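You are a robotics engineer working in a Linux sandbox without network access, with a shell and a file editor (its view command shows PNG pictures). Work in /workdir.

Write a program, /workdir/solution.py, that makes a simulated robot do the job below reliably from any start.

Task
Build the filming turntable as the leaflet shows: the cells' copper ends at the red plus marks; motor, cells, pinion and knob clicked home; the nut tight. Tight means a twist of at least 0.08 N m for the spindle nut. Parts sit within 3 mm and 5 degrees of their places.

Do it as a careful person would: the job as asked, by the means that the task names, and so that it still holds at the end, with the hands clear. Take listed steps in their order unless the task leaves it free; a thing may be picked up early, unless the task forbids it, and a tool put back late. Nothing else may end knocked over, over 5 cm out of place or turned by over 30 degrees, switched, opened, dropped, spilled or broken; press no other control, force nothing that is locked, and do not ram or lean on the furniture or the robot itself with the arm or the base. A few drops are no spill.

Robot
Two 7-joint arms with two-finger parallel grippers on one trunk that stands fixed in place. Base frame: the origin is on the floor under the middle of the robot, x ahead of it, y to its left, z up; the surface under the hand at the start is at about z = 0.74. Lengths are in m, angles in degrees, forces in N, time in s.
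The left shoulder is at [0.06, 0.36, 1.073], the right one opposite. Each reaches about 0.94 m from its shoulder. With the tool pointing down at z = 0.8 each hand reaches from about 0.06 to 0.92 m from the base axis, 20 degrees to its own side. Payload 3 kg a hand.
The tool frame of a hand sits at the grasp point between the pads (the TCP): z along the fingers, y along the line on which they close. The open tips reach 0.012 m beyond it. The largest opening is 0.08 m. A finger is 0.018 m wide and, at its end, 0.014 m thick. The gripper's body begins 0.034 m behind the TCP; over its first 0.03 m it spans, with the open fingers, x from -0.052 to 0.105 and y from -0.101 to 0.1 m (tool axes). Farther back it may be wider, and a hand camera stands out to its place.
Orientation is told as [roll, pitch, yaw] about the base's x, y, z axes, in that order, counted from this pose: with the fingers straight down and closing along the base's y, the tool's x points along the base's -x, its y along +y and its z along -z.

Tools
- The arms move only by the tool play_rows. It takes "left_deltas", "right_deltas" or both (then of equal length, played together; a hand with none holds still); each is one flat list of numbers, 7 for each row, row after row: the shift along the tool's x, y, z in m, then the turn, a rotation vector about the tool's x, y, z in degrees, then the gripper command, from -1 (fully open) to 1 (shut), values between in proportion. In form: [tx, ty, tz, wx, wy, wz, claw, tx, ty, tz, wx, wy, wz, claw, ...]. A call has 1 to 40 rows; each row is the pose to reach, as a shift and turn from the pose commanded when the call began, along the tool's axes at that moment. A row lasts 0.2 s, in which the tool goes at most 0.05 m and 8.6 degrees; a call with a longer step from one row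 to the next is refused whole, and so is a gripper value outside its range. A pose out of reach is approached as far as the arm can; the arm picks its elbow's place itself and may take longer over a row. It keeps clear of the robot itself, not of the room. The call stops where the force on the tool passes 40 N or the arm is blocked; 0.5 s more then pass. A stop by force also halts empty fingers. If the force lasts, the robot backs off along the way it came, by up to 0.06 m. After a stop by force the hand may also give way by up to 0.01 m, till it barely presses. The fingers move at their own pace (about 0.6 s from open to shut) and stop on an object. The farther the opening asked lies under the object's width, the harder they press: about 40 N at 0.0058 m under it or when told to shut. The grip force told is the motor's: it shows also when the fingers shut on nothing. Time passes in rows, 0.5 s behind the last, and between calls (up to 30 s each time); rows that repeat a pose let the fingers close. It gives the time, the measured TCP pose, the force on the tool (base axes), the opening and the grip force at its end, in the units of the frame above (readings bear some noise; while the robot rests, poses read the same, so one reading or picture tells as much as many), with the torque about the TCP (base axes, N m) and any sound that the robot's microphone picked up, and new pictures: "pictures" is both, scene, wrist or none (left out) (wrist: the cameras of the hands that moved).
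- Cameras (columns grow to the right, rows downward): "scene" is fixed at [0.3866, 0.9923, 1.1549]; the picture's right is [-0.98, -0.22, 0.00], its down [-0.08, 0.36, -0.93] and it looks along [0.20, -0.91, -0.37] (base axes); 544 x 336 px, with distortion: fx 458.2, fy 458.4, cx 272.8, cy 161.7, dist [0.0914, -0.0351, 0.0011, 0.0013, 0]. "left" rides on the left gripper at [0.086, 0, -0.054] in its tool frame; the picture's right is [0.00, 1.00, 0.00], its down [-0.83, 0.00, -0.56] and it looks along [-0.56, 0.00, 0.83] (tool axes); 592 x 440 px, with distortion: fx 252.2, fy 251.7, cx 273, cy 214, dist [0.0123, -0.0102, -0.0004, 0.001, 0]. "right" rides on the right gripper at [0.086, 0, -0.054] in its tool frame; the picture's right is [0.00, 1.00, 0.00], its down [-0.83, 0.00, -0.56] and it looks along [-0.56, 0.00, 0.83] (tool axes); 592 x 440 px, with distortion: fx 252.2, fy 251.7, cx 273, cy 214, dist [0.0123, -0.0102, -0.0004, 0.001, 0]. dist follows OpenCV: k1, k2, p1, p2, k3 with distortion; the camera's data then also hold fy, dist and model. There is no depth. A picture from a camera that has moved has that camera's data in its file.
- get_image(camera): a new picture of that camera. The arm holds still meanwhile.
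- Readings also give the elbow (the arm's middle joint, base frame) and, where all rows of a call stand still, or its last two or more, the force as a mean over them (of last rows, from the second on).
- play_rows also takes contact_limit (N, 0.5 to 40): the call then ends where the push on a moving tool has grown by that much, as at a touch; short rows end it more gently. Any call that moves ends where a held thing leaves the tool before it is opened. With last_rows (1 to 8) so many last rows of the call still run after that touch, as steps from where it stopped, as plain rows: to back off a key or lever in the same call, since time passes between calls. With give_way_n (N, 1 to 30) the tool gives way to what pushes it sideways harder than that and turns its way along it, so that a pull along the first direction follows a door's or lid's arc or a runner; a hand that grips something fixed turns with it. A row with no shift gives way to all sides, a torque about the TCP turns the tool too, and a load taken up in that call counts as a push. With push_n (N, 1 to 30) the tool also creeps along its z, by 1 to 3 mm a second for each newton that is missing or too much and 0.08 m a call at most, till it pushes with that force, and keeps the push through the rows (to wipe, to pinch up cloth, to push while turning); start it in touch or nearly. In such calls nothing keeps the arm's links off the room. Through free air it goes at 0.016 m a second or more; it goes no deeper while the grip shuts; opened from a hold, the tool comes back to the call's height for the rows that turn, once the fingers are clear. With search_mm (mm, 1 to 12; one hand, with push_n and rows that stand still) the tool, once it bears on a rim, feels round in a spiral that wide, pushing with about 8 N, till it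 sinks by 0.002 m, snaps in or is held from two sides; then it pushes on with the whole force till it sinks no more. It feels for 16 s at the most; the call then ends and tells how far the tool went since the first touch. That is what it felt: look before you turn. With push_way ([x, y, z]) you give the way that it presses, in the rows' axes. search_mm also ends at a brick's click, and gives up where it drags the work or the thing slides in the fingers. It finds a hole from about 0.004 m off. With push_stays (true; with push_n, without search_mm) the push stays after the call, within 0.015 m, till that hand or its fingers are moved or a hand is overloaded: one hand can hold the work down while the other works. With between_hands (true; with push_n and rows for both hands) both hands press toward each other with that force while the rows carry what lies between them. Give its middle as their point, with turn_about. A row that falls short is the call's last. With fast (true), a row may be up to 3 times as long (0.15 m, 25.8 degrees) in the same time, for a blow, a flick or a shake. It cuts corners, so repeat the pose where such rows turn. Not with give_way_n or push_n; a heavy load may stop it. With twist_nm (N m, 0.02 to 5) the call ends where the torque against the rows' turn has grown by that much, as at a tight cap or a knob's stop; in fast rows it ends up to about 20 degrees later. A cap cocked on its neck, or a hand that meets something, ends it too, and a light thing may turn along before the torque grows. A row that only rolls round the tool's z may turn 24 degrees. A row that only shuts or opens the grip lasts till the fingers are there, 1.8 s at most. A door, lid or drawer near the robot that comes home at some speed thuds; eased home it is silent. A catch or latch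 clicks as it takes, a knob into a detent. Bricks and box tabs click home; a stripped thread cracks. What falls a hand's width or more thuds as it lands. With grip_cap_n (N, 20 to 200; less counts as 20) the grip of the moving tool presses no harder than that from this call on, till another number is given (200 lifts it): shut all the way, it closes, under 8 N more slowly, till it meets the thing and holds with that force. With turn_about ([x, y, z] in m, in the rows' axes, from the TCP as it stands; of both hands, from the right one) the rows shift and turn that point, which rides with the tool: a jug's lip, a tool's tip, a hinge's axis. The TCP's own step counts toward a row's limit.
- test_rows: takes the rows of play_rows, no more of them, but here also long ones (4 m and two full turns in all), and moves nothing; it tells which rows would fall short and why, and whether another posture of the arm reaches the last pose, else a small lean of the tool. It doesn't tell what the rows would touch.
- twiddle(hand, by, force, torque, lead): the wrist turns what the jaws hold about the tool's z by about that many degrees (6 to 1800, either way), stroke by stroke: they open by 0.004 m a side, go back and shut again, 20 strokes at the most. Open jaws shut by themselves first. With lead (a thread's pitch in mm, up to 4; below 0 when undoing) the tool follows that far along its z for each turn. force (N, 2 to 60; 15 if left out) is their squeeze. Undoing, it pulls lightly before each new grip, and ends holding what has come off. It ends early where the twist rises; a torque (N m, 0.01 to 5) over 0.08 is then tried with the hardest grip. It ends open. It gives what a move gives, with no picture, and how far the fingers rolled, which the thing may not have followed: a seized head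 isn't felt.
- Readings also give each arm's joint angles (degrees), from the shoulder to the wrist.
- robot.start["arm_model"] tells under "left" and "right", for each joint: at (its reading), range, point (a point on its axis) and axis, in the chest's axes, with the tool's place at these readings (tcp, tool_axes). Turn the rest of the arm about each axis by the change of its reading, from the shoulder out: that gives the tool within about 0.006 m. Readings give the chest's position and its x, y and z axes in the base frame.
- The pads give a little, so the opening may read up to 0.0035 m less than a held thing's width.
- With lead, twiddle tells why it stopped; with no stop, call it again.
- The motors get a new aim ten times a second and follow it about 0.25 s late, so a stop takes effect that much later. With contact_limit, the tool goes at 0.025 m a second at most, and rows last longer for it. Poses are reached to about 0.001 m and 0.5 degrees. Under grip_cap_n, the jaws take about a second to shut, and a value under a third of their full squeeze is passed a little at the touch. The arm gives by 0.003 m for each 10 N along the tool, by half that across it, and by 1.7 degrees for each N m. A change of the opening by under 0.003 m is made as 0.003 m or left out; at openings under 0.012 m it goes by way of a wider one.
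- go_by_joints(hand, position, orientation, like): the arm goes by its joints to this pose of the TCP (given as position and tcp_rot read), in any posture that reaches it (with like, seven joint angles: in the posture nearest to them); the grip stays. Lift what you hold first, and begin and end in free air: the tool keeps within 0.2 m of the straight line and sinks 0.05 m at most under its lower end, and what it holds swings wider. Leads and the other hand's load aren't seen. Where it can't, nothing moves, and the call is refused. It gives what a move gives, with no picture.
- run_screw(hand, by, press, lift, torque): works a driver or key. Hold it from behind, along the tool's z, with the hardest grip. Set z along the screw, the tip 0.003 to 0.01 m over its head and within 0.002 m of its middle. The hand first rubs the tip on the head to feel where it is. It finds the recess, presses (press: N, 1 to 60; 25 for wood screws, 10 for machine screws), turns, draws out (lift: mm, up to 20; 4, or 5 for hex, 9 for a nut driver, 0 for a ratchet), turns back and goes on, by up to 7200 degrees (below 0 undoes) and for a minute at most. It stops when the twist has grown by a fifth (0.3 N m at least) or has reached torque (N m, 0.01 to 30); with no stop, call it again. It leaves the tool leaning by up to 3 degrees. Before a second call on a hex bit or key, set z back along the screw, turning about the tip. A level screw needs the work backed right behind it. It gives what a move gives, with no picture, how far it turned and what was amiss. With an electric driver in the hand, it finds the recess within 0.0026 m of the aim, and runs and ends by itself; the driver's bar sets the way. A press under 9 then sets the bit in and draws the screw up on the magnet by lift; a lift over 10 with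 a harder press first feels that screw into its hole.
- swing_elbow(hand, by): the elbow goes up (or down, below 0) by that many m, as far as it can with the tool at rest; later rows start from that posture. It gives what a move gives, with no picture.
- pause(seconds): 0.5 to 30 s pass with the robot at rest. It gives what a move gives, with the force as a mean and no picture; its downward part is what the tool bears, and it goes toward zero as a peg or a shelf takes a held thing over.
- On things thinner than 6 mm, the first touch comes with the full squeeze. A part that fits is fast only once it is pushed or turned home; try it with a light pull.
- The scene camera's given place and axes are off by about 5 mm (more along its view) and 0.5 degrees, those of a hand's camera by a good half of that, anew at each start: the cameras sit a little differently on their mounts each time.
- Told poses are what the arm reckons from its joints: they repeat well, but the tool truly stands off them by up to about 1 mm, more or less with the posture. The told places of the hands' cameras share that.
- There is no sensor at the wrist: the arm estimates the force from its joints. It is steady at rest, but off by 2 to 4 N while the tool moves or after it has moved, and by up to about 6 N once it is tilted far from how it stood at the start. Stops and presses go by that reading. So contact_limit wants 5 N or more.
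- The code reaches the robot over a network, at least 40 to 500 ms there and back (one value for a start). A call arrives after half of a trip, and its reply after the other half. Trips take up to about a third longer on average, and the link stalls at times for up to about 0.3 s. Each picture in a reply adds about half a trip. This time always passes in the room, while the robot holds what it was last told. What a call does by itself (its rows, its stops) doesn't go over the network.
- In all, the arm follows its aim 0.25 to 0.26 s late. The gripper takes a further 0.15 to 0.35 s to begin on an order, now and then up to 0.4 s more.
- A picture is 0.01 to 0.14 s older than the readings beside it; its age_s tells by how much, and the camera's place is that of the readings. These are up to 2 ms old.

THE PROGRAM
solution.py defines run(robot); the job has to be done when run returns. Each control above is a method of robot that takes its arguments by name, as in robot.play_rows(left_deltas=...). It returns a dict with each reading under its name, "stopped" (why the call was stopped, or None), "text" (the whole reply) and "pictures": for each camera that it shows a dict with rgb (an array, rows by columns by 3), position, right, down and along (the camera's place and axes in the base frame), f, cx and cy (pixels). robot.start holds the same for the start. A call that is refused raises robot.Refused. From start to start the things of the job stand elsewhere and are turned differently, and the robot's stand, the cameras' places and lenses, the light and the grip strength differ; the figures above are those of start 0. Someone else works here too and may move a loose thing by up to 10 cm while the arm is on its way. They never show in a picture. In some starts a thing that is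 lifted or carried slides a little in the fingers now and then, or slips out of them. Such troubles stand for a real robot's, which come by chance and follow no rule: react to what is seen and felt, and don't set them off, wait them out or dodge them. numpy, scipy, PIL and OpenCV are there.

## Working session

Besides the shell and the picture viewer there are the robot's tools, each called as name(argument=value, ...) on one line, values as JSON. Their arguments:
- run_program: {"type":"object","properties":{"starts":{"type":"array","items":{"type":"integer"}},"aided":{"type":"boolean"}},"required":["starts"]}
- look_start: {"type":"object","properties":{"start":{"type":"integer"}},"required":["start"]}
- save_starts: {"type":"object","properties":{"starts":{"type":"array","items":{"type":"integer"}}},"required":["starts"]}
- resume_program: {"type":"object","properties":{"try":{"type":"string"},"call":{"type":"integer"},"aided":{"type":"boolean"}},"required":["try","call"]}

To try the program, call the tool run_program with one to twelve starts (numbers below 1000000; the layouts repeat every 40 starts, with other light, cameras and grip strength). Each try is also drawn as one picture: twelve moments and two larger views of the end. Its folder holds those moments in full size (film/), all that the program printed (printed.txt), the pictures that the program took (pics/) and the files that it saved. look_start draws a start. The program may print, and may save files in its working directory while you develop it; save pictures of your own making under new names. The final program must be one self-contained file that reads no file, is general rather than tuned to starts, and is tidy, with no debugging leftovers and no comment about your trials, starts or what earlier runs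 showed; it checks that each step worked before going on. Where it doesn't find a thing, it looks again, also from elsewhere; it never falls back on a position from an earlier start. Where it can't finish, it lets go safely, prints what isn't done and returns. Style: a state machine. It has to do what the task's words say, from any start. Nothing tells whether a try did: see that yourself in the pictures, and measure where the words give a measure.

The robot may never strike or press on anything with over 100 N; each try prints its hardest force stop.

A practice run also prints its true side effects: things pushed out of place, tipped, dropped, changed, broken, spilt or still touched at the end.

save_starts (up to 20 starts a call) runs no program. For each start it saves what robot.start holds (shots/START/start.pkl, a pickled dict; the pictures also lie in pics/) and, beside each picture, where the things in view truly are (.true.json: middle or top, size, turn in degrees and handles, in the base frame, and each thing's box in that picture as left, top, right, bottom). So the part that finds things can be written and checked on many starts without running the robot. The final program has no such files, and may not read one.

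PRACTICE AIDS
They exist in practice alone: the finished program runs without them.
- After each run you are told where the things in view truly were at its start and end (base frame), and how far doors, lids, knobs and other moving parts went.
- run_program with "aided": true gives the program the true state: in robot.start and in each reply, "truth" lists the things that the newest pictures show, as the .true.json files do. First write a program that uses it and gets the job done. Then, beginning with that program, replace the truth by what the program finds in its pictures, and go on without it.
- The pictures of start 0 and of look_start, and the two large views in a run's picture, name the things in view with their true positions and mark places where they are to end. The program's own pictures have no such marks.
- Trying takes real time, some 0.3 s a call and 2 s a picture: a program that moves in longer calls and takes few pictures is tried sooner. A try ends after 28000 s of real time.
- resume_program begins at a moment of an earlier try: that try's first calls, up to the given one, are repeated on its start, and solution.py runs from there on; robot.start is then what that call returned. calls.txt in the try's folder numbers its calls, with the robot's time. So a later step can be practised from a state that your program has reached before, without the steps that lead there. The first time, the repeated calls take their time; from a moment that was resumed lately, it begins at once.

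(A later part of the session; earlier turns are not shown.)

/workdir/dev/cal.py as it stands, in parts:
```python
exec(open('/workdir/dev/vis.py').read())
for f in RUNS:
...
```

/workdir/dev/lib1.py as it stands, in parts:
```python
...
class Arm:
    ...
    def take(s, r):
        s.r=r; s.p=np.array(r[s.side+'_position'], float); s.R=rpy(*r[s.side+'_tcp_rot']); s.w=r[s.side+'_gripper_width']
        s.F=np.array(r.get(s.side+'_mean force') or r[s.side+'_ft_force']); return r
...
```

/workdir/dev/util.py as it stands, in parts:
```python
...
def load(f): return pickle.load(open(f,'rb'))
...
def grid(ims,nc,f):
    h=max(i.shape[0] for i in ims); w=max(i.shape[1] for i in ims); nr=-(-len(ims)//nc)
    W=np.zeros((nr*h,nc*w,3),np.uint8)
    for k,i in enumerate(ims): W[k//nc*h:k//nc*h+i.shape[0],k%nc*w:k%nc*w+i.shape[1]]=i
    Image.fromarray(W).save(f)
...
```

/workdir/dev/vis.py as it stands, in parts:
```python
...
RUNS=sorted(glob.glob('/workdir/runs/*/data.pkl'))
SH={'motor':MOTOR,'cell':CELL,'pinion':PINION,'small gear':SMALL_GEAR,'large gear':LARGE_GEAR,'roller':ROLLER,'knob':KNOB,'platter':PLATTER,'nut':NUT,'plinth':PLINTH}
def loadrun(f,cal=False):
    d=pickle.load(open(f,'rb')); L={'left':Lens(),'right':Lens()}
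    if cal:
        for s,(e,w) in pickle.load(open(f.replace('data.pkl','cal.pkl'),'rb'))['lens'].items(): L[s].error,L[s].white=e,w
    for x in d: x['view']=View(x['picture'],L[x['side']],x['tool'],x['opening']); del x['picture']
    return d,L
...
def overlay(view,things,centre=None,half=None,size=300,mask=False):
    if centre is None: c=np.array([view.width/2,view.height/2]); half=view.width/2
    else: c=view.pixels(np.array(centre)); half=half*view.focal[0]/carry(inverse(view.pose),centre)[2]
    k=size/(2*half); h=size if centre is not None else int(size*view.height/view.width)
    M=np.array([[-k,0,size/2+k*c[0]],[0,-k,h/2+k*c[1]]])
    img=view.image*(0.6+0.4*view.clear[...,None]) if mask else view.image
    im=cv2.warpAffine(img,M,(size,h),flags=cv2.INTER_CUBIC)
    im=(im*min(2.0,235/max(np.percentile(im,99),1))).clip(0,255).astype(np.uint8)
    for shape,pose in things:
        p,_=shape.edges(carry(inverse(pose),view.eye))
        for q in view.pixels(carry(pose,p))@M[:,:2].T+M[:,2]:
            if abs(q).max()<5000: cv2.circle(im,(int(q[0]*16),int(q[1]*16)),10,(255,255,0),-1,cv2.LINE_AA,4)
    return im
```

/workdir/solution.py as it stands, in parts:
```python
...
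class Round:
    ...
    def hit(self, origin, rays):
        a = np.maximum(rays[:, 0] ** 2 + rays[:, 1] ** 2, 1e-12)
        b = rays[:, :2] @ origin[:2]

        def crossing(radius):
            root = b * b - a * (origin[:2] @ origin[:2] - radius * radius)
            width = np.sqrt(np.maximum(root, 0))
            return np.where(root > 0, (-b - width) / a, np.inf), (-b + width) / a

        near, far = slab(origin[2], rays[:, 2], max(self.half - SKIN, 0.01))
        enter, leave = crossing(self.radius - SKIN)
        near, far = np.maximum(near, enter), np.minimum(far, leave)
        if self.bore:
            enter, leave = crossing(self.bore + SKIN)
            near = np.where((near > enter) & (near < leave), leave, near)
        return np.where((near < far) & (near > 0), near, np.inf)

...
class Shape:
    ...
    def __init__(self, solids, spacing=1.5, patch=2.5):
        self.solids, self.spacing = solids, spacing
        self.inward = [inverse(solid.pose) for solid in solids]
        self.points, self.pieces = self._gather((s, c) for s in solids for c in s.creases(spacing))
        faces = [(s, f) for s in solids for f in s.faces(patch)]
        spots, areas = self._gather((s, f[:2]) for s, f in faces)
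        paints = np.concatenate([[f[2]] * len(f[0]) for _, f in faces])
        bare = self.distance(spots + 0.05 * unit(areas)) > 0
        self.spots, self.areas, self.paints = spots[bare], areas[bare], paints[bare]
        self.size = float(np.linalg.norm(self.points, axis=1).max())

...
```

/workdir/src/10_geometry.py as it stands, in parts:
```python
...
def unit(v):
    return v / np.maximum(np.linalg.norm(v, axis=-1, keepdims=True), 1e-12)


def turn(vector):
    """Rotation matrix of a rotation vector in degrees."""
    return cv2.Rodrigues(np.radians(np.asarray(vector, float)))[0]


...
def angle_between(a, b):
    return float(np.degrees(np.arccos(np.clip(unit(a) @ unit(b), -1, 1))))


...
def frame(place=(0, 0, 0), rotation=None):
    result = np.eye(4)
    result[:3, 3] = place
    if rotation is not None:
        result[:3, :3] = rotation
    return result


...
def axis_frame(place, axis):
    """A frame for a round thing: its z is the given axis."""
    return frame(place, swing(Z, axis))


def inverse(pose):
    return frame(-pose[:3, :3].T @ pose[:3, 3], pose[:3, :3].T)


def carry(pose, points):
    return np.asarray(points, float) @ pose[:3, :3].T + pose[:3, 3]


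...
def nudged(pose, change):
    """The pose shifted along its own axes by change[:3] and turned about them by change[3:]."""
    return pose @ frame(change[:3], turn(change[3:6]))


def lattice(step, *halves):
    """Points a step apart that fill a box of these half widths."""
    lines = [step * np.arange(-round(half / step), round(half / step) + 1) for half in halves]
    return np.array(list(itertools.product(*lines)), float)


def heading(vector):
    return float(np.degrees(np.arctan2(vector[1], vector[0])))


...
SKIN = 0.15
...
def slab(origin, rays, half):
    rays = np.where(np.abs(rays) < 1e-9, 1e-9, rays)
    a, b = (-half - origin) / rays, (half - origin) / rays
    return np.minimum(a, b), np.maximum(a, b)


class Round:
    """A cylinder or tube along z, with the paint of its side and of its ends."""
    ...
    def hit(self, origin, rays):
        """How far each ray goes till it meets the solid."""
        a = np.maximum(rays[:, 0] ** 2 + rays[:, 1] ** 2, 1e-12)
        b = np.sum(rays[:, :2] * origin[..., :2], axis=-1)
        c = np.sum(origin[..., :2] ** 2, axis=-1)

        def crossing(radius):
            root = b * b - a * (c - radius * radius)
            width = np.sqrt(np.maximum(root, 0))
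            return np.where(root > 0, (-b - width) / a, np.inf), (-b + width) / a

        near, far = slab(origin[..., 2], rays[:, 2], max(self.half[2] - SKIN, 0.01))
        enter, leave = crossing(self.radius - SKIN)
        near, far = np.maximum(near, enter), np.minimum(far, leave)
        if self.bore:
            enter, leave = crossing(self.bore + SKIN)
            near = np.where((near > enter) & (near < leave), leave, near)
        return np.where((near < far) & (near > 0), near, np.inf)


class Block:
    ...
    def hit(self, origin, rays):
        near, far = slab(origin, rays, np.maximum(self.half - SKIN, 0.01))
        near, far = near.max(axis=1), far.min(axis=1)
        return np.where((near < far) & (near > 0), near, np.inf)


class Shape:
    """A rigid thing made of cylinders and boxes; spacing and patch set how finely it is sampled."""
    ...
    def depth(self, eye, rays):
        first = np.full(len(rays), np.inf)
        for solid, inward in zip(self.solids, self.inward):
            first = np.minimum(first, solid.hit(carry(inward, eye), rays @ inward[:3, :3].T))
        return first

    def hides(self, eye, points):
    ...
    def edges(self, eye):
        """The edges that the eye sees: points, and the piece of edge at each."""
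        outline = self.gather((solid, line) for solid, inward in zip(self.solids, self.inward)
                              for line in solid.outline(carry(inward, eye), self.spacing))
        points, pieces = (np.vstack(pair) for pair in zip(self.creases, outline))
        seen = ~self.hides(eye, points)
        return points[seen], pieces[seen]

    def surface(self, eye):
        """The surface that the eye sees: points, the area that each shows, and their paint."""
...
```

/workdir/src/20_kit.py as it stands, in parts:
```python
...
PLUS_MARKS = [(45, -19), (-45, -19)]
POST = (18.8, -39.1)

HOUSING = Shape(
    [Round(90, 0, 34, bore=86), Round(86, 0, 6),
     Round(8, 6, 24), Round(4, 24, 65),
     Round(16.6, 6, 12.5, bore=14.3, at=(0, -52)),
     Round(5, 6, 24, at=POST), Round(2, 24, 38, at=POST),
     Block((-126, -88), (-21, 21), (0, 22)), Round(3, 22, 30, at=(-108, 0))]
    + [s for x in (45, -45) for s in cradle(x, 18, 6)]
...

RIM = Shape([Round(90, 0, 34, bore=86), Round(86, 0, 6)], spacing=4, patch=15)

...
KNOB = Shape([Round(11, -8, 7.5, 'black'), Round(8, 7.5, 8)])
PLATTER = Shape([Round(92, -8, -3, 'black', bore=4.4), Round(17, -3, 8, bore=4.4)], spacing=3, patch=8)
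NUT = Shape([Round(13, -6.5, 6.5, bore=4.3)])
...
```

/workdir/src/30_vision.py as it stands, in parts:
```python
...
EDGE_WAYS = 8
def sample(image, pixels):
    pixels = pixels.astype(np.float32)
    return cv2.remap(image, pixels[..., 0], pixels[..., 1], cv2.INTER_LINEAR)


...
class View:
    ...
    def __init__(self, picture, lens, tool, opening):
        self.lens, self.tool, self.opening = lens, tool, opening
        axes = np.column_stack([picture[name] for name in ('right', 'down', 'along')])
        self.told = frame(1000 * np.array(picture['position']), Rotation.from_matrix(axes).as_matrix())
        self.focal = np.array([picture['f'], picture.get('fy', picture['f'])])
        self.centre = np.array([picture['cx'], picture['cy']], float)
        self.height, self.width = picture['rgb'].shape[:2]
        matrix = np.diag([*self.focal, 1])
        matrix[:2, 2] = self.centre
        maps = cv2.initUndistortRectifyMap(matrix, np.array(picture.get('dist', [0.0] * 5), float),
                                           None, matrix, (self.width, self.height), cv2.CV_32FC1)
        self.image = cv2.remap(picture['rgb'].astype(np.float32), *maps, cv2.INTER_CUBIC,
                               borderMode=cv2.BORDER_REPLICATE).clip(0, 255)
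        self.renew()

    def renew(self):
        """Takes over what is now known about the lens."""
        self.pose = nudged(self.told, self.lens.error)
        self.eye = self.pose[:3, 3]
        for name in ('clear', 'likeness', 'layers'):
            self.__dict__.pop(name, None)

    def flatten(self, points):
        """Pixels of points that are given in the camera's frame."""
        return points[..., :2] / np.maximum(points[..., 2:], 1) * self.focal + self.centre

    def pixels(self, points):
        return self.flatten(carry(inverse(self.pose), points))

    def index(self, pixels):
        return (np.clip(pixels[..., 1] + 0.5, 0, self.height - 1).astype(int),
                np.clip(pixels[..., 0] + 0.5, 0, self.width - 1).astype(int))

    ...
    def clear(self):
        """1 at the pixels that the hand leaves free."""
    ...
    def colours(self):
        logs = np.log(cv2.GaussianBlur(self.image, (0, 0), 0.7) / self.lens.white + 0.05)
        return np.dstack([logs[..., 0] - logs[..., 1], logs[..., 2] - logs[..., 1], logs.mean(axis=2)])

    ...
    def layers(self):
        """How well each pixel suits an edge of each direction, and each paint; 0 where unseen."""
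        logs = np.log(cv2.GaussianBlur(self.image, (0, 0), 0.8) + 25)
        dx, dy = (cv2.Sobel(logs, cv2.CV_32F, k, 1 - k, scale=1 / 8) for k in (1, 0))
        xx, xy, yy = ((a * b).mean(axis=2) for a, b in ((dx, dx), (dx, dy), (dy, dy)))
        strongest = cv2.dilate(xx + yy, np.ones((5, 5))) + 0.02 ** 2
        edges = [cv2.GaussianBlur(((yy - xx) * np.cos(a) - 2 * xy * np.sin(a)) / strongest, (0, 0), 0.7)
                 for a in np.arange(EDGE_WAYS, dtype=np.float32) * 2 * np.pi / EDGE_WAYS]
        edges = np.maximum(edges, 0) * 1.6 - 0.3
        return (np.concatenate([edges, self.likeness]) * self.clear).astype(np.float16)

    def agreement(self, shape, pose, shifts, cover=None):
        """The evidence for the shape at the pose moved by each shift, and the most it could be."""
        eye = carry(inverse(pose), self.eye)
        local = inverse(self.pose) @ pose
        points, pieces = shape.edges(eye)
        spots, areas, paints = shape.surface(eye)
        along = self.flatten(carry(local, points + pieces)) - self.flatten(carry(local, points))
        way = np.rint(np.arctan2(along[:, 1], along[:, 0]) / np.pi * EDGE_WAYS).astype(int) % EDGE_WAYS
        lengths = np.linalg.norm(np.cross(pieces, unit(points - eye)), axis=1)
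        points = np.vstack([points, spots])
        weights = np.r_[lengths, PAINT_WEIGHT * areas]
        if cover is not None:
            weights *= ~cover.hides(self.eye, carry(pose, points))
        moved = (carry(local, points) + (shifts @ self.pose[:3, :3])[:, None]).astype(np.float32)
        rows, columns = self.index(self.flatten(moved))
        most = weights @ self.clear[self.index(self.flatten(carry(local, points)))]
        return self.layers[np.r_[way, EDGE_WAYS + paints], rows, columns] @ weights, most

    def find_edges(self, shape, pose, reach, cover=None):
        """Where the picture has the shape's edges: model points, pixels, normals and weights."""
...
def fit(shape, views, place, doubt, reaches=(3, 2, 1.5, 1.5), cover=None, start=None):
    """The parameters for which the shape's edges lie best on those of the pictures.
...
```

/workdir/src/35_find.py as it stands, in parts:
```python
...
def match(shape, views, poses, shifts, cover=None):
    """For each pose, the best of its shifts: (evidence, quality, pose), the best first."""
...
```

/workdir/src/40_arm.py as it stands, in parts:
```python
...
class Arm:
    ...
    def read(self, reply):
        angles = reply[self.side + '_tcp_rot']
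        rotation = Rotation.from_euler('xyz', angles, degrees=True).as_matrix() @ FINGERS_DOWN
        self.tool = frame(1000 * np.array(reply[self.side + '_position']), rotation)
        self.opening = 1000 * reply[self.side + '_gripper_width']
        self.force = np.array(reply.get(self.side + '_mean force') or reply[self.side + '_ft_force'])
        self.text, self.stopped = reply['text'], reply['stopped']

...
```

```bash
cd /workdir; python3 - <<'E'
g=open('/workdir/src/10_geometry.py').read()
g=g.replace('''        near, far = slab(origin, rays, np.maximum(self.half - SKIN, 0.01))
        near, far = near.max(axis=1), far.min(axis=1)
''','''        near, far = slab(origin, rays, np.maximum(self.half - SKIN, 0.01))
        near, far = np.maximum.reduce(near.T.copy()), np.minimum.reduce(far.T.copy())
''')
g=g.replace('''        first = np.full(len(rays), np.inf)
        for solid, inward in zip(self.solids, self.inward):
            first = np.minimum(first, solid.hit(carry(inward, eye), rays @ inward[:3, :3].T))
        return first
''','''        """How far each ray from the eye goes till it meets the shape."""
        first = np.full(len(rays), np.inf)
        for solid, inward in zip(self.solids, self.inward):
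            middle = solid.pose[:3, 3] - eye
            near = np.flatnonzero((rays @ middle) ** 2 > middle @ middle - solid.half @ solid.half)
            if len(near):
                met = solid.hit(carry(inward, eye), rays[near] @ inward[:3, :3].T)
                first[near] = np.minimum(first[near], met)
        return first
''')
g=g.replace('''        b = np.sum(rays[:, :2] * origin[..., :2], axis=-1)
        c = np.sum(origin[..., :2] ** 2, axis=-1)
''','''        b, c = rays[:, :2] @ origin[:2], origin[:2] @ origin[:2]
''').replace("slab(origin[..., 2], rays[:, 2]","slab(origin[2], rays[:, 2]")
open('/workdir/src/10_geometry.py','w').write(g)
k=open('/workdir/src/20_kit.py').read()
k=k.replace("POST = (18.8, -39.1)","POST = (19.3, -39.5)").replace("[Round(90, 0, 34, bore=86), Round(86, 0, 6),\n","[Round(90, 2, 34, bore=86), Round(86, 2, 6),\n").replace("Round(16.6, 6, 12.5, bore=14.3","Round(16.8, 6, 12, bore=14.4").replace("(-21, 21), (0, 22))","(-21, 21), (0, 21.6))").replace("RIM = Shape([Round(90, 0, 34, bore=86), Round(86, 0, 6)]","RIM = Shape(HOUSING.solids[:2]").replace("Round(2, 24, 38, at=POST)","Round(2, 24, 37, at=POST)")
open('/workdir/src/20_kit.py','w').write(k)
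v=open('/workdir/src/30_vision.py').read()
v=v.replace('''        moved = (carry(local, points) + (shifts @ self.pose[:3, :3])[:, None]).astype(np.float32)
        rows, columns = self.index(self.flatten(moved))
        most = weights @ self.clear[self.index(self.flatten(carry(local, points)))]
        return self.layers[np.r_[way, EDGE_WAYS + paints], rows, columns] @ weights, most
''','''        points = carry(local, points)
        x, y, z = np.float32(points.T)[:, None] + np.float32(self.pose[:3, :3].T @ shifts.T)[:, :, None]
        columns, rows = ((along / z * float(focal) + float(centre + 0.5)).clip(0, size - 1).astype(np.int32)
                         for along, focal, centre, size in zip((x, y), self.focal, self.centre, self.size))
        cells = (np.int32(np.r_[way, EDGE_WAYS + paints]) * self.size[1] + rows) * self.size[0] + columns
        most = weights @ self.clear[self.index(self.flatten(points))]
        return self.layers.take(cells) @ np.float32(weights / 100), most
''')
v=v.replace("self.height, self.width = picture['rgb'].shape[:2]","self.size = picture['rgb'].shape[1::-1]").replace("(self.width, self.height)","self.size").replace("self.height","self.size[1]").replace("self.width","self.size[0]")
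v=v.replace("return (np.concatenate([edges, self.likeness]) * self.clear).astype(np.float16)","return (np.concatenate([edges, self.likeness]) * (100 * self.clear)).astype(np.int8)")
v=v.replace("edges = np.maximum(edges, 0) * 1.6 - 0.3","edges = np.clip(edges, 0, 0.8) * 1.6 - 0.3")
v=v.replace("How well each pixel suits an edge of each direction, and each paint; 0 where unseen.","How well, in percent, each pixel suits an edge of each direction and each paint.")
open('/workdir/src/30_vision.py','w').write(v)
d=open('/workdir/dev/vis.py').read().replace('view.width','view.size[0]').replace('view.height','view.size[1]'); open('/workdir/dev/vis.py','w').write(d)
E
cat >> src/35_find.py <<'E'
def directions(apart, most=180):
    """Directions about so many degrees apart, up to an angle from z."""
    for tilt in np.arange(0, most + 1, apart):
        count = max(1, round(360 * np.sin(np.radians(tilt)) / apart))
        for yaw in np.arange(count) * 360 / count:
            yield turn(Z * yaw) @ turn(Y * tilt) @ Z


def rate(shape, views, pose, cover=None):
    return match(shape, views, [pose], np.zeros((1, 3)), cover)[0]


def polish(shape, views, pose, doubt=(3, 3, 3, 10, 10), cover=None):
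    """The pose of a round thing, fitted to its edges."""
    return nudged(pose, np.r_[fit(shape, views, lambda v, _: nudged(pose, np.r_[v, 0]), doubt, cover=cover), 0])


def find_pose(shape, views, centre, spread=6, tries=5, cover=None):
    """The best pose of a round thing near a place, however it lies: (evidence, quality, pose)."""
    rough = match(shape, views, [axis_frame(centre, axis) for axis in directions(22.5)],
                  lattice(spread / 3, spread, spread, spread), cover)
    found = []
    for _, _, pose in rough[:tries]:
        for lean, step in ((10, spread / 6), (5, 0.5)):
            leans = [pose @ axis_frame(0, axis) for axis in directions(lean, lean)]
            pose = match(shape, views, leans, lattice(step, 2 * step, 2 * step, 2 * step), cover)[0][2]
        found.append(rate(shape, views, polish(shape, views, pose, cover=cover), cover))
    return max(found, key=lambda item: item[0])


E
cat > dev/parts.py <<'E'
exec(open('/workdir/dev/vis.py').read())
ims=[]; out=[]
for f in RUNS:
    d,L=loadrun(f,True); close=[x for x in d if not isinstance(x['tag'],str)]; seen=set()
    for a,b in zip(close[::2],close[1::2]):
        name,c=a['tag']
        if len(sys.argv)>1 and name not in sys.argv[1:]: continue
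        T=[t for t in a['truth'] if np.linalg.norm(np.array(t['centre'])*1000-c)<3]
        if not T: continue
        views=[a['view'],b['view']]; [v.layers for v in views]; t=time.time()
        e,q,P=find_pose(SH[name],views,c+[2,-1.5,1])
        print(f[-16:-9],f'{name:11s} ev {e:6.0f} q {q:.2f}',P[:3,3]-c,'tilt %.1f'%angle_between(P[:3,2],Z),'head %.0f'%heading(P[:3,2]),'true',T[0]['tilt'],T[0]['yaw'],'%.1fs'%(time.time()-t))
        out.append((f,name,d.index(a) if 0 else [i for i,x in enumerate(d) if x is a][0],P,T[0]))
        if name not in seen: ims.append(overlay(views[0],[(SH[name],P)],P[:3,3],np.abs(SH[name].cloud).max()*1.35,150))
        seen.add(name)
        for v in views: v.renew()
    if len(sys.argv)==1:
        while len(ims)%10: ims.append(ims[-1]*0)
grid(ims,10,'tmp/a.png')
if len(sys.argv)==1: pickle.dump(out,open('tmp/poses.pkl','wb'))
E
python3 dev/parts.py | sort -k2,3 -s
```

```text
_start0 cell        ev    327 q 0.55 [ 0.94 -0.67 -0.9 ] tilt 100.7 head -176 true 11 -176.0 0.5s
_start0 cell        ev    323 q 0.54 [ 1.43 -0.7  -0.72] tilt 87.6 head -91 true 4 -90.0 0.4s
_start7 cell        ev    349 q 0.60 [ 0.9  -0.49 -0.37] tilt 89.1 head -68 true 9 -67.0 0.4s
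_start7 cell        ev    315 q 0.54 [ 0.16 -0.22  0.  ] tilt 89.6 head -179 true 27 -179.0 0.4s
start12 cell        ev    376 q 0.65 [ 0.07 -0.99 -0.08] tilt 90.5 head 103 true 9 103.0 0.3s
start12 cell        ev    334 q 0.56 [ 0.35 -1.58  0.03] tilt 90.3 head -90 true 4 -90.0 0.3s
start14 cell        ev    347 q 0.60 [-0.28  0.66 -0.31] tilt 90.1 head -141 true 6 -141.0 0.3s
start14 cell        ev    330 q 0.56 [-1.11  0.36 -0.11] tilt 90.1 head -89 true 4 -90.0 0.3s
start31 cell        ev    356 q 0.60 [-0.96 -1.08 -0.37] tilt 89.8 head -92 true 9 -92.0 0.3s
start31 cell        ev    338 q 0.57 [-0.23 -1.22 -1.41] tilt 87.4 head -91 true 4 -90.0 0.3s
start39 cell        ev    333 q 0.56 [-0.31  0.82 -0.32] tilt 88.8 head -91 true 4 -90.0 0.4s
start39 cell        ev    324 q 0.55 [-0.52  0.93  0.13] tilt 90.2 head -89 true 4 -90.0 0.5s
_start0 knob        ev    309 q 0.55 [-0.04  0.12  0.75] tilt 1.5 head 121 true 0 -97.0 0.3s
_start7 knob        ev    306 q 0.54 [ 0.  -0.2  0.1] tilt 24.4 head 177 true 25 85.0 0.3s
start12 knob        ev    161 q 0.33 [ 0.6  -0.06 -0.06] tilt 92.1 head -175 true 90 96.0 0.3s
start14 knob        ev    330 q 0.59 [ 0.28 -0.05  0.7 ] tilt 1.5 head 115 true 0 -111.0 0.3s
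start31 knob        ev    186 q 0.44 [6.32 0.3  2.97] tilt 49.7 head 0 true 90 95.0 0.3s
start39 knob        ev    307 q 0.55 [0.08 0.13 0.37] tilt 0.6 head 116 true 0 -29.0 0.3s
_start0 large gear  ev    851 q 0.48 [-0.54  0.73  0.11] tilt 0.7 head -32 true 0 156.0 0.4s
_start7 large gear  ev   1016 q 0.57 [-0.54  0.6  -0.09] tilt 0.3 head -51 true 0 -145.0 0.6s
start12 large gear  ev    910 q 0.51 [ 0.22  0.01 -0.2 ] tilt 0.5 head 17 true 0 66.0 0.4s
start14 large gear  ev    951 q 0.54 [0.14 0.14 0.01] tilt 0.3 head -10 true 0 81.0 0.4s
start31 large gear  ev    858 q 0.49 [ 0.12  0.99 -0.21] tilt 0.7 head -2 true 0 -90.0 0.4s
start39 large gear  ev    862 q 0.49 [-0.11  0.26 -0.37] tilt 1.0 head -8 true 0 -90.0 0.5s
_start0 motor       ev    435 q 0.44 [-0.38  0.56  0.6 ] tilt 1.2 head -59 true 0 158.0 0.6s
_start7 motor       ev    445 q 0.48 [-0.58  0.73  0.51] tilt 23.4 head -175 true 25 -65.0 0.7s
start12 motor       ev    426 q 0.43 [ 0.62  0.63 -0.31] tilt 1.9 head -98 true 0 115.0 0.7s
start14 motor       ev    448 q 0.47 [ 0.84  0.01 -0.24] tilt 21.1 head -177 true 20 79.0 0.5s
start31 motor       ev    455 q 0.46 [0.1  0.8  0.33] tilt 1.9 head 70 true 0 37.0 0.6s
start39 motor       ev    366 q 0.37 [-0.06  0.19 -0.05] tilt 2.1 head -149 true 0 -43.0 0.6s
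_start0 nut         ev    128 q 0.25 [-0.05  0.76  0.86] tilt 139.8 head 93 true 39 -20.0 0.3s
_start7 nut         ev    258 q 0.48 [-0.26  0.49 -0.  ] tilt 0.6 head -146 true 0 -133.0 0.3s
start12 nut         ev    250 q 0.46 [0.46 0.04 0.23] tilt 179.5 head 73 true 0 12.0 0.3s
start14 nut         ev    260 q 0.48 [ 0.26 -0.1   0.51] tilt 0.2 head 17 true 0 11.0 0.3s
start31 nut         ev    246 q 0.46 [-0.    0.74  0.45] tilt 0.1 head 30 true 0 157.0 0.3s
start39 nut         ev     95 q 0.20 [-0.45  0.54  0.95] tilt 134.4 head 91 true 45 153.0 0.3s
_start0 pinion      ev     69 q 0.22 [0.19 0.67 0.33] tilt 170.9 head -84 true 0 -90.0 0.2s
_start7 pinion      ev    119 q 0.37 [-0.28  0.4   0.64] tilt 7.0 head -130 true 0 -90.0 0.3s
start12 pinion      ev     65 q 0.21 [ 0.45  0.81 -0.36] tilt 172.2 head -155 true 0 -90.0 0.2s
start14 pinion      ev     97 q 0.31 [0.05 0.78 0.82] tilt 4.9 head 11 true 0 -90.0 0.2s
start31 pinion      ev     81 q 0.25 [ 1.23  1.27 -0.47] tilt 2.0 head -16 true 0 -90.0 0.2s
start39 pinion      ev     86 q 0.27 [ 0.27  0.2  -0.01] tilt 173.2 head -154 true 0 -90.0 0.2s
_start0 platter     ev   8461 q 0.83 [ 1.17 -0.42 -1.16] tilt 0.5 head 20 true 0 -105.0 0.8s
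_start7 platter     ev   7781 q 0.77 [ -0.16  -1.96 -11.98] tilt 173.3 head -88 true 7 -166.0 0.7s
start12 platter     ev   7647 q 0.74 [-1.97  1.62 -5.75] tilt 6.3 head 110 true 7 -83.0 0.6s
start14 platter     ev   7886 q 0.78 [ -0.95  -1.45 -12.94] tilt 172.3 head -92 true 8 37.0 0.6s
start31 platter     ev   7862 q 0.79 [ -1.67  -2.34 -12.23] tilt 173.1 head -89 true 7 40.0 0.7s
start39 platter     ev   8444 q 0.83 [-0.41  0.66 -1.37] tilt 0.5 head 9 true 0 -90.0 0.7s
_start0 plinth      ev   1295 q 0.84 [-0.43  0.48  0.07] tilt 179.8 head 65 true 0 -52.0 0.3s
_start7 plinth      ev   1300 q 0.84 [-0.43  0.64 -0.17] tilt 0.1 head -98 true 0 22.0 0.3s
start12 plinth      ev   1258 q 0.81 [ 0.72  0.16 -0.38] tilt 179.6 head 26 true 0 84.0 0.3s
start14 plinth      ev   1297 q 0.84 [ 0.45  0.1  -0.22] tilt 179.9 head -47 true 0 -86.0 0.3s
start31 plinth      ev   1276 q 0.82 [ 0.13  0.74 -0.08] tilt 179.8 head 167 true 0 72.0 0.3s
start39 plinth      ev   1277 q 0.82 [ 0.14  0.29 -0.31] tilt 0.1 head 73 true 0 16.0 0.3s
_start0 roller      ev     95 q 0.31 [ 1.59 -0.39 -1.24] tilt 90.2 head -87 true 0 -89.0 0.5s
_start0 roller      ev     91 q 0.30 [ 1.06 -0.46 -1.25] tilt 88.4 head 40 true 0 -141.0 0.4s
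_start7 roller      ev     86 q 0.29 [ 1.   -0.35 -1.62] tilt 88.8 head -89 true 0 -89.0 0.4s
start12 roller      ev     91 q 0.30 [ 0.36 -1.94 -1.05] tilt 86.2 head -111 true 0 -110.0 0.3s
start12 roller      ev     94 q 0.31 [-0.12 -1.44  0.25] tilt 95.3 head 118 true 0 -62.0 0.4s
start14 roller      ev     71 q 0.25 [-2.01  2.78  1.97] tilt 122.6 head -75 true 0 74.0 0.3s
start14 roller      ev    117 q 0.38 [-0.32  0.37 -1.62] tilt 94.2 head -152 true 0 25.0 0.3s
start31 roller      ev    106 q 0.35 [-0.75  0.15 -0.67] tilt 84.5 head 111 true 0 106.0 0.4s
start31 roller      ev     92 q 0.30 [-1.55 -1.   -0.3 ] tilt 92.5 head -170 true 0 11.0 0.3s
start39 roller      ev     67 q 0.23 [-0.08  0.75 -1.19] tilt 96.3 head -170 true 0 9.0 0.4s
start39 roller      ev     89 q 0.29 [-0.69  0.72 -0.92] tilt 93.0 head 114 true 0 -65.0 0.4s
_start0 small gear  ev    264 q 0.40 [-0.24  0.54 -0.25] tilt 0.8 head -88 true 0 -61.0 0.3s
_start7 small gear  ev    307 q 0.46 [-0.29  0.41  0.01] tilt 1.3 head -63 true 0 139.0 0.4s
start12 small gear  ev    251 q 0.38 [ 0.5   0.47 -0.36] tilt 0.4 head -113 true 0 171.0 0.4s
start14 small gear  ev    268 q 0.40 [ 0.74 -0.44  0.06] tilt 22.8 head 175 true 23 -5.0 0.3s
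start31 small gear  ev    248 q 0.38 [-0.2   0.69  0.02] tilt 0.5 head -47 true 0 -31.0 0.4s
start39 small gear  ev    257 q 0.39 [-0.09 -0.   -0.04] tilt 0.4 head -99 true 0 41.0 0.4s
```

View /workdir/tmp/a.png

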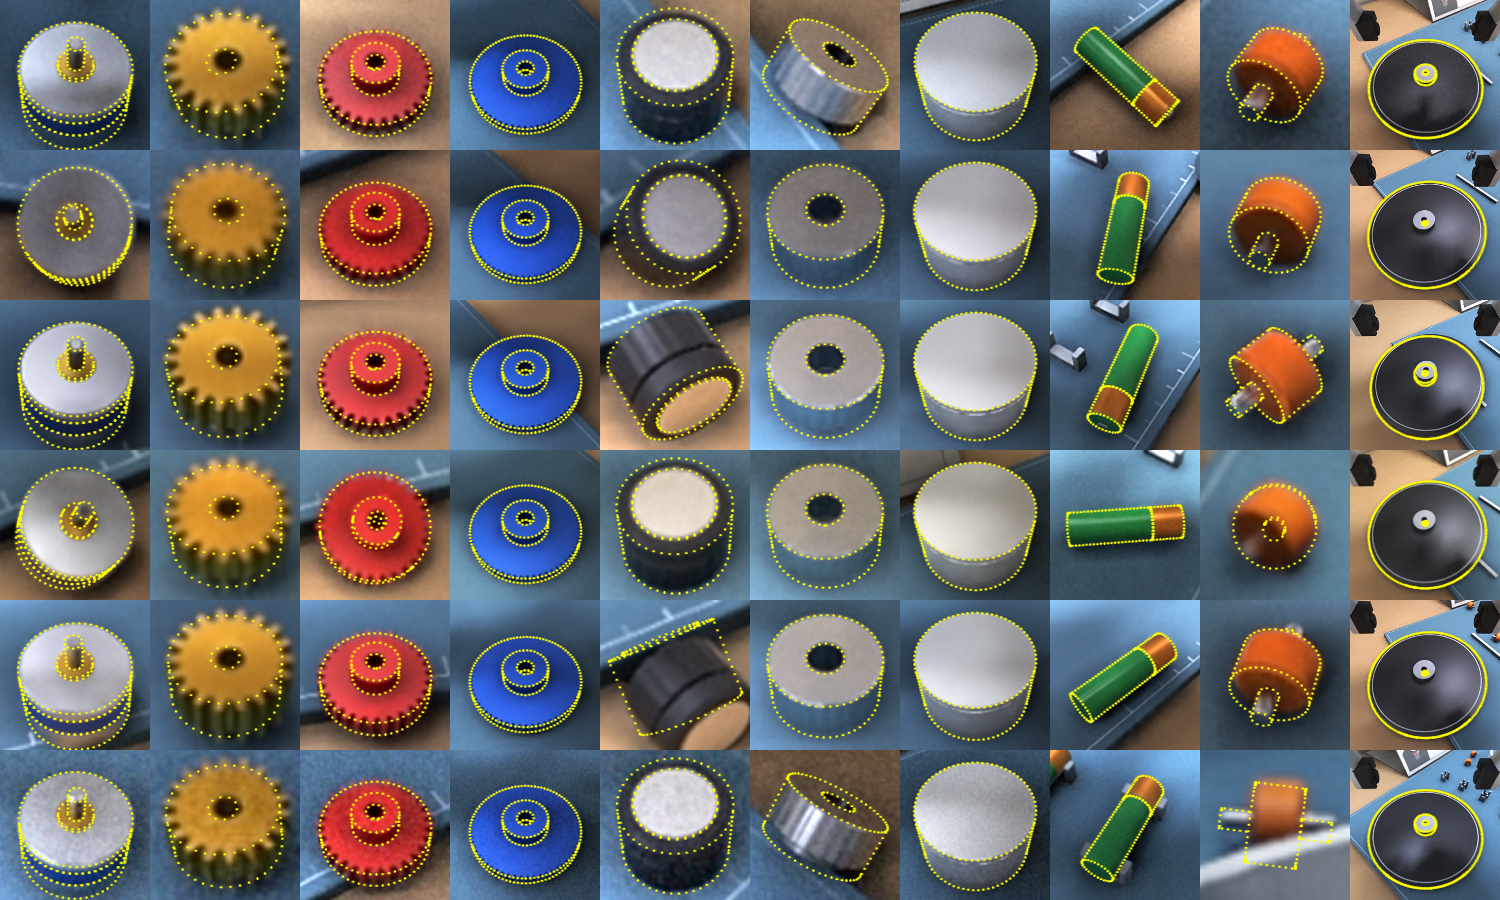

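```bash
cd /workdir; cat > dev/dims.py <<'E'
exec(open('/workdir/dev/vis.py').read())
import scipy.linalg
poses=pickle.load(open('tmp/poses.pkl','rb'))
names=sys.argv[1:] or list(SH)
inst={n:[] for n in names}
for f in RUNS:
    d,L=loadrun(f,True)
    for g,name,i,P,T in poses:
        if g!=f or name not in names: continue
        c=np.array(T['centre'])*1000
        if name=='platter':
            if P[2,2]<0: P=P@frame(0,turn(X*180))
            P=frame(c,P[:3,:3])
        if np.linalg.norm(P[:3,3]-c)>2.8: continue
        if name in('nut','pinion','plinth') and P[2,2]<0: P=P@frame(0,turn(X*180))
        flat=T['tilt']==0 and name not in('cell','roller')
        if flat: P=frame([P[0,3],P[1,3],c[2]+(0.5 if name in('nut','pinion') else 0)])
        inst[name].append(([d[i]['view'],d[i+1]['view']],P,flat))
col={}
for name in names:
    sh=SH[name]; J=[];M=[];W=[];K=[]; n=len(inst[name]); prior=[]
    for k,(views,P,flat) in enumerate(inst[name]):
        dbt=(3,3,.3,.2,.2) if flat else (3,3,3,10,10)
        P=polish(sh,views,P,dbt); prior+=list(dbt)
        for v in views:
            pts,px,nr,w=v.find_edges(sh,P,2.5)
            r=lambda Q,q:np.sum((v.pixels(carry(Q,q))-px)*nr,1); m=r(P,pts)
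            Jp=np.zeros((len(m),5*n)); Jp[:,5*k:5*k+5]=np.column_stack([(r(nudged(P,.01*e),pts)-m)/.01 for e in np.eye(6)[:5]])
            J.append(np.column_stack([Jp,(r(P,pts+.01*unit(pts*[1,1,0]))-m)/.01,(r(P,pts+.01*Z)-m)/.01])); M.append(m); W.append(w)
            rings={(round(rr,2),round(s.pose[2,3]+sg*s.half[2],2)) for s in sh.solids for rr in (s.radius,s.bore) for sg in(-1,1)}
            for p in pts:
                key=(round(float(np.hypot(p[0],p[1])),2),round(float(p[2]),2)); K.append(key if key in rings else (key[0],99))
            sp,ar,pa=sh.surface(carry(inverse(P),v.eye)); cc=sample(np.float32(v.colours()),v.pixels(carry(P,sp))[None])[0]
            for p in set(pa): col.setdefault((list(PAINTS)[p],name),[]).append(np.repeat(cc[pa==p],np.ceil(ar[pa==p]/sh.patch**2*3).astype(int),0))
    J,M,W=np.vstack(J),np.concatenate(M),np.concatenate(W); keys=sorted(set(K)); kk=np.array([keys.index(k) for k in K])
    A=np.zeros((len(M),5*n+2*len(keys))); A[:,:5*n]=J[:,:-2]; A[np.arange(len(M)),5*n+2*kk]=J[:,-2]; A[np.arange(len(M)),5*n+2*kk+1]=J[:,-1]
    s=np.zeros(A.shape[1]); pr=np.r_[prior,[1]*2*len(keys)]**-2.0
    for _ in range(8):
        t=W/(1+((M+A@s)/.9)**2)**2/3; s=-np.linalg.solve(A.T@(t[:,None]*A)+np.diag(pr),A.T@(t*M))
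    print(name,'|',' | '.join(f'r{k[0]} z{k[1]}: {s[5*n+2*i]:+.2f} {s[5*n+2*i+1]:+.2f} w{W[kk==i].mean():.1f} e{np.median(abs(M+A@s)[kk==i]):.2f}' for i,k in enumerate(keys) if (kk==i).sum()>3*n))
for k in sorted(col):
    c=np.vstack(col[k]); q=np.percentile(c,[15,50,85],axis=0); print(k,q[1],(q[2]-q[0])/2)
E
sed -i "s/PLATTER = Shape(\[Round(92, -8, -3, 'black', bore=4.4), Round(17, -3, 8, bore=4.4)\]/PLATTER = Shape([Round(92, -8, -4, 'black', bore=4.4), Round(17, -4, 8, bore=4.4)]/" src/20_kit.py; python3 dev/dims.py
cat > tmp/a.py <<'E'
exec(open('dev/vis.py').read())
ims=[]
for f in (RUNS[0],RUNS[5]):
    d,L=loadrun(f,True); x=[x for x in d if x['tag'][0]=='platter']; P=frame(x[0]['tag'][1])
    ims+=[overlay(x[0]['view'],[(PLATTER,P)],P[:3,3],110,500),overlay(x[0]['view'],[(PLATTER,P)],P[:3,3],30,500)]
    v=[y['view'] for y in d if y['tag']=='housing'][5 if f==RUNS[0] else 4]; ims.append(overlay(v,[(PLATTER,P)],P[:3,3],110,500))
grid(ims,3,'tmp/a.png')
E
python3 tmp/a.py
```

```text
motor | r2.0 z5.0: -0.20 +0.35 w1.7 e0.24 | r2.0 z13.0: +0.02 -0.23 w1.9 e0.38 | r2.0 z99: -0.09 -0.00 w1.4 e0.27 | r4.3 z3.8: +0.17 +0.59 w2.4 e0.17 | r4.3 z5.0: +0.28 -0.32 w2.3 e0.23 | r4.3 z99: +0.18 +0.00 w1.1 e0.13 | r13.7 z-13.0: +0.19 +0.80 w1.1 e0.34 | r13.7 z-5.5: +0.13 +0.59 w1.4 e0.26 | r13.7 z0.5: +0.01 +2.44 w2.4 e0.40 | r13.7 z3.8: +0.17 -0.33 w2.4 e0.32 | r13.7 z99: -0.04 +0.00 w1.0 e0.70
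cell | r7.1 z-24.0: -0.01 -0.10 w1.0 e0.39 | r7.1 z11.0: +0.08 +0.17 w1.8 e0.20 | r7.1 z24.0: -0.22 -0.12 w1.8 e0.32 | r7.1 z99: -0.03 -0.00 w2.2 e0.33
pinion | r2.3 z4.5: -0.35 +0.30 w2.4 e0.66 | r9.0 z-4.5: +0.09 +0.37 w1.2 e0.49 | r9.0 z4.5: -0.08 -0.15 w2.5 e0.71 | r9.0 z99: -0.05 +0.00 w1.4 e0.49
small gear | r2.3 z0.0: +0.27 -0.52 w2.5 e0.37 | r2.3 z6.0: -0.09 +0.30 w2.5 e0.15 | r6.0 z0.0: +0.38 +0.57 w2.2 e0.15 | r6.0 z6.0: +0.25 -0.06 w1.7 e0.34 | r6.0 z99: -0.21 -0.00 w1.2 e0.63 | r14.3 z-6.0: +0.28 +0.49 w1.9 e0.47 | r14.3 z0.0: +0.21 -0.28 w2.3 e0.47 | r14.3 z99: +0.52 -0.00 w1.2 e0.32
large gear | r4.4 z-1.0: -1.36 -0.83 w0.8 e0.64 | r4.4 z7.0: -0.19 +0.24 w3.6 e0.15 | r12.0 z-1.0: -0.16 +0.49 w2.1 e0.27 | r12.0 z7.0: -0.08 -0.03 w2.9 e0.23 | r12.0 z99: -0.46 -0.00 w1.6 e0.61 | r30.2 z-7.0: +0.24 -0.06 w2.0 e0.53 | r30.2 z-1.0: +0.18 -0.42 w2.7 e0.63 | r30.2 z99: +0.48 -0.00 w1.6 e1.11
roller | r2.0 z-11.0: -0.64 +0.12 w1.1 e0.53 | r2.0 z-5.0: +0.00 -0.02 w1.3 e0.35 | r2.0 z5.0: -0.08 +0.01 w1.1 e0.35 | r2.0 z11.0: -0.52 -0.24 w1.1 e0.54 | r2.0 z99: -0.27 +0.00 w1.6 e0.38 | r8.0 z-5.0: -0.78 -0.00 w1.3 e0.36 | r8.0 z5.0: -0.71 +0.06 w1.2 e0.40 | r8.0 z99: +0.00 -0.00 w1.5 e0.25
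knob | r8.0 z7.5: +0.10 +0.81 w2.5 e0.19 | r8.0 z8.0: +0.11 +0.32 w2.5 e0.19 | r11.0 z-8.0: -0.30 +0.32 w1.6 e0.31 | r11.0 z7.5: -0.04 -0.33 w1.7 e0.33 | r11.0 z99: -0.19 +0.00 w1.3 e0.31
platter | r4.4 z-4.0: -0.36 +0.05 w3.3 e0.47 | r4.4 z8.0: -0.25 -0.13 w3.3 e0.23 | r17.0 z-4.0: +0.00 -0.08 w2.1 e0.42 | r17.0 z8.0: +0.02 -0.18 w3.6 e0.19 | r17.0 z99: -0.28 -0.00 w2.1 e0.49 | r92.0 z-8.0: +0.14 +0.38 w2.7 e0.38 | r92.0 z-4.0: +0.21 -0.27 w3.0 e0.20 | r92.0 z99: +0.20 -0.00 w1.7 e0.41
nut | r4.3 z6.5: -0.25 +0.19 w2.4 e0.18 | r13.0 z-6.5: +0.25 -0.02 w0.8 e0.80 | r13.0 z6.5: -0.05 -0.08 w2.2 e0.20 | r13.0 z99: -0.26 +0.00 w1.2 e0.54
plinth | r28.0 z-16.0: +0.16 +0.94 w3.0 e0.11 | r28.0 z16.0: +0.02 -0.10 w3.8 e0.14 | r28.0 z99: +0.11 +0.00 w2.2 e0.21
('black', 'knob') [-0.01  0.08 -1.75] [0.13 0.1  0.38]
('black', 'large gear') [-0.34  0.68 -2.3 ] [0.2  0.17 0.46]
('black', 'nut') [-0.03  0.06 -1.92] [0.12 0.08 0.55]
('black', 'pinion') [ 0.35 -0.9  -1.55] [0.06 0.09 0.61]
('black', 'platter') [ 0.01  0.08 -1.4 ] [0.01 0.02 0.27]
('black', 'small gear') [ 1.14  0.   -2.26] [0.12 0.03 0.46]
('blue', 'large gear') [-0.43  0.69 -1.11] [0.11 0.09 0.33]
('blue', 'motor') [-0.29  0.43 -1.63] [0.24 0.19 0.29]
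('brass', 'motor') [ 0.26 -0.61 -1.01] [0.07 0.24 0.38]
('brass', 'pinion') [ 0.25 -0.82 -1.06] [0.15 0.24 0.63]
('copper', 'cell') [ 0.43 -0.61 -1.2 ] [0.15 0.21 0.31]
('green', 'cell') [-0.73 -0.47 -1.51] [0.19 0.15 0.3 ]
('grey', 'knob') [ 0.04  0.01 -0.66] [0.02 0.05 0.55]
('grey', 'motor') [ 0.    0.06 -0.78] [0.08 0.07 0.59]
('grey', 'nut') [ 0.04  0.   -0.91] [0.15 0.11 0.39]
('grey', 'platter') [-0.    0.09 -0.58] [0.01 0.01 0.61]
('grey', 'plinth') [ 0.02  0.02 -0.32] [0.03 0.03 0.42]
('grey', 'roller') [ 0.02  0.05 -1.2 ] [0.23 0.12 0.43]
('orange', 'roller') [ 0.59 -0.5  -1.38] [0.23 0.32 0.5 ]
('red', 'small gear') [ 0.99  0.   -1.3 ] [0.22 0.06 0.41]
```

View /workdir/tmp/a.png

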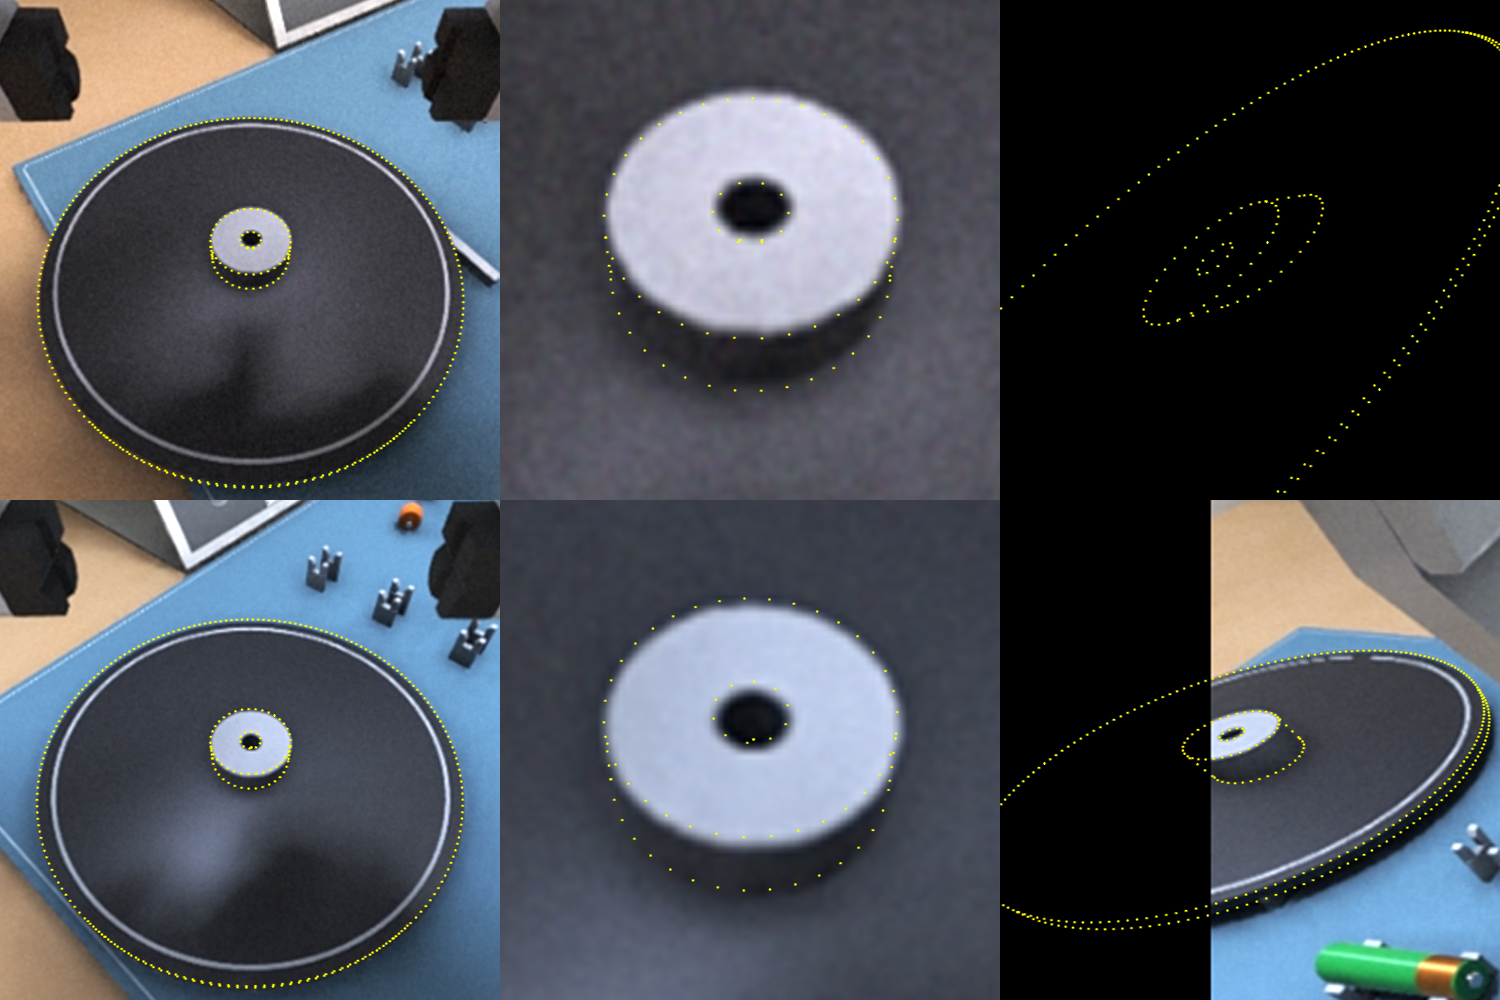

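```bash
cd /workdir; cat > tmp/a.py <<'E'
exec(open('dev/vis.py').read())
ims=[]
for r,ids in (('012',(3,)),('013',(3,11)),('014',(7,11)),('015',(3,8,26,31)),('017',(14,))):
    fs=sorted(glob.glob(f'runs/{r}_start8/v*.pkl')); print(r,len(fs))
    for i,f in enumerate(fs):
        x=pickle.load(open(f,'rb')); p=x['tool'][:3,3]-[625,-5,748]
        if np.hypot(*p[:2])<120 and p[2]<100: print('  ',i+1,p.round(),x['opening'],end=';')
    print()
E
python3 tmp/a.py
```

```text
012 10
   3 [  3. -52.  32.] 26.4;   4 [  2. -52.  31.] 26.4;   5 [  0. -50.  32.] 26.4;   6 [  0. -52.  30.] 26.4;   7 [  0. -52.  30.] 26.4;   8 [  0. -52.  25.] 26.4;   9 [  0. -52.  25.] 26.4;   10 [  0. -52.  76.] 33.4;
013 16
   4 [-44.  18.  26.] 13.0;   5 [-44.  20.  34.] 13.0;   6 [-45.  18.  26.] 13.0;   7 [-44.  18.  25.] 13.0;   8 [-44.  18.  22.] 13.0;   9 [-45.  18.  69.] 22.0;   12 [  2. -51.  44.] 16.2;   13 [  0. -51.  43.] 16.2;   14 [  1. -52.  38.] 16.2;   15 [  0. -52.  36.] 16.2;   16 [  0. -51.  77.] 25.2;
014 12
   3 [45. 20. 23.] 13.0;   4 [46. 21. 72.] 22.0;   7 [ 16. -42.  43.] 11.4;   8 [ 16. -43.  93.] 22.4;   11 [-3. -1. 44.] 21.6;   12 [-3. -2. 94.] 33.6;
015 25
   3 [-110.    3.   44.] 21.2;   4 [-111.    3.   37.] 21.2;   5 [-110.    3.   78.] 32.2;   8 [ 1. 69. 47.] 14.8;   9 [ 1. 68. 97.] 21.8;   12 [-64. -33.  91.] 0.0;   16 [ 57. -39.  37.] 14.8;   17 [ 56. -39.  87.] 21.8;   20 [-2. -0. 75.] 33.0;   21 [-2. -2. 60.] 32.4;   25 [-2. -3. 76.] 25.0;
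017 14
   1 [-1. -2. 69.] 24.0;   2 [-2. -2. 68.] 24.2;   3 [-1. -2. 68.] 24.2;   4 [-1. -2. 68.] 24.2;   5 [ 0. -0. 68.] 25.0;   6 [ 6. -0. 68.] 24.6;   7 [10. -2. 66.] 0.0;   8 [13. -6. 66.] 0.0;   13 [-13.   4.  72.] 55.199999999999996;
```

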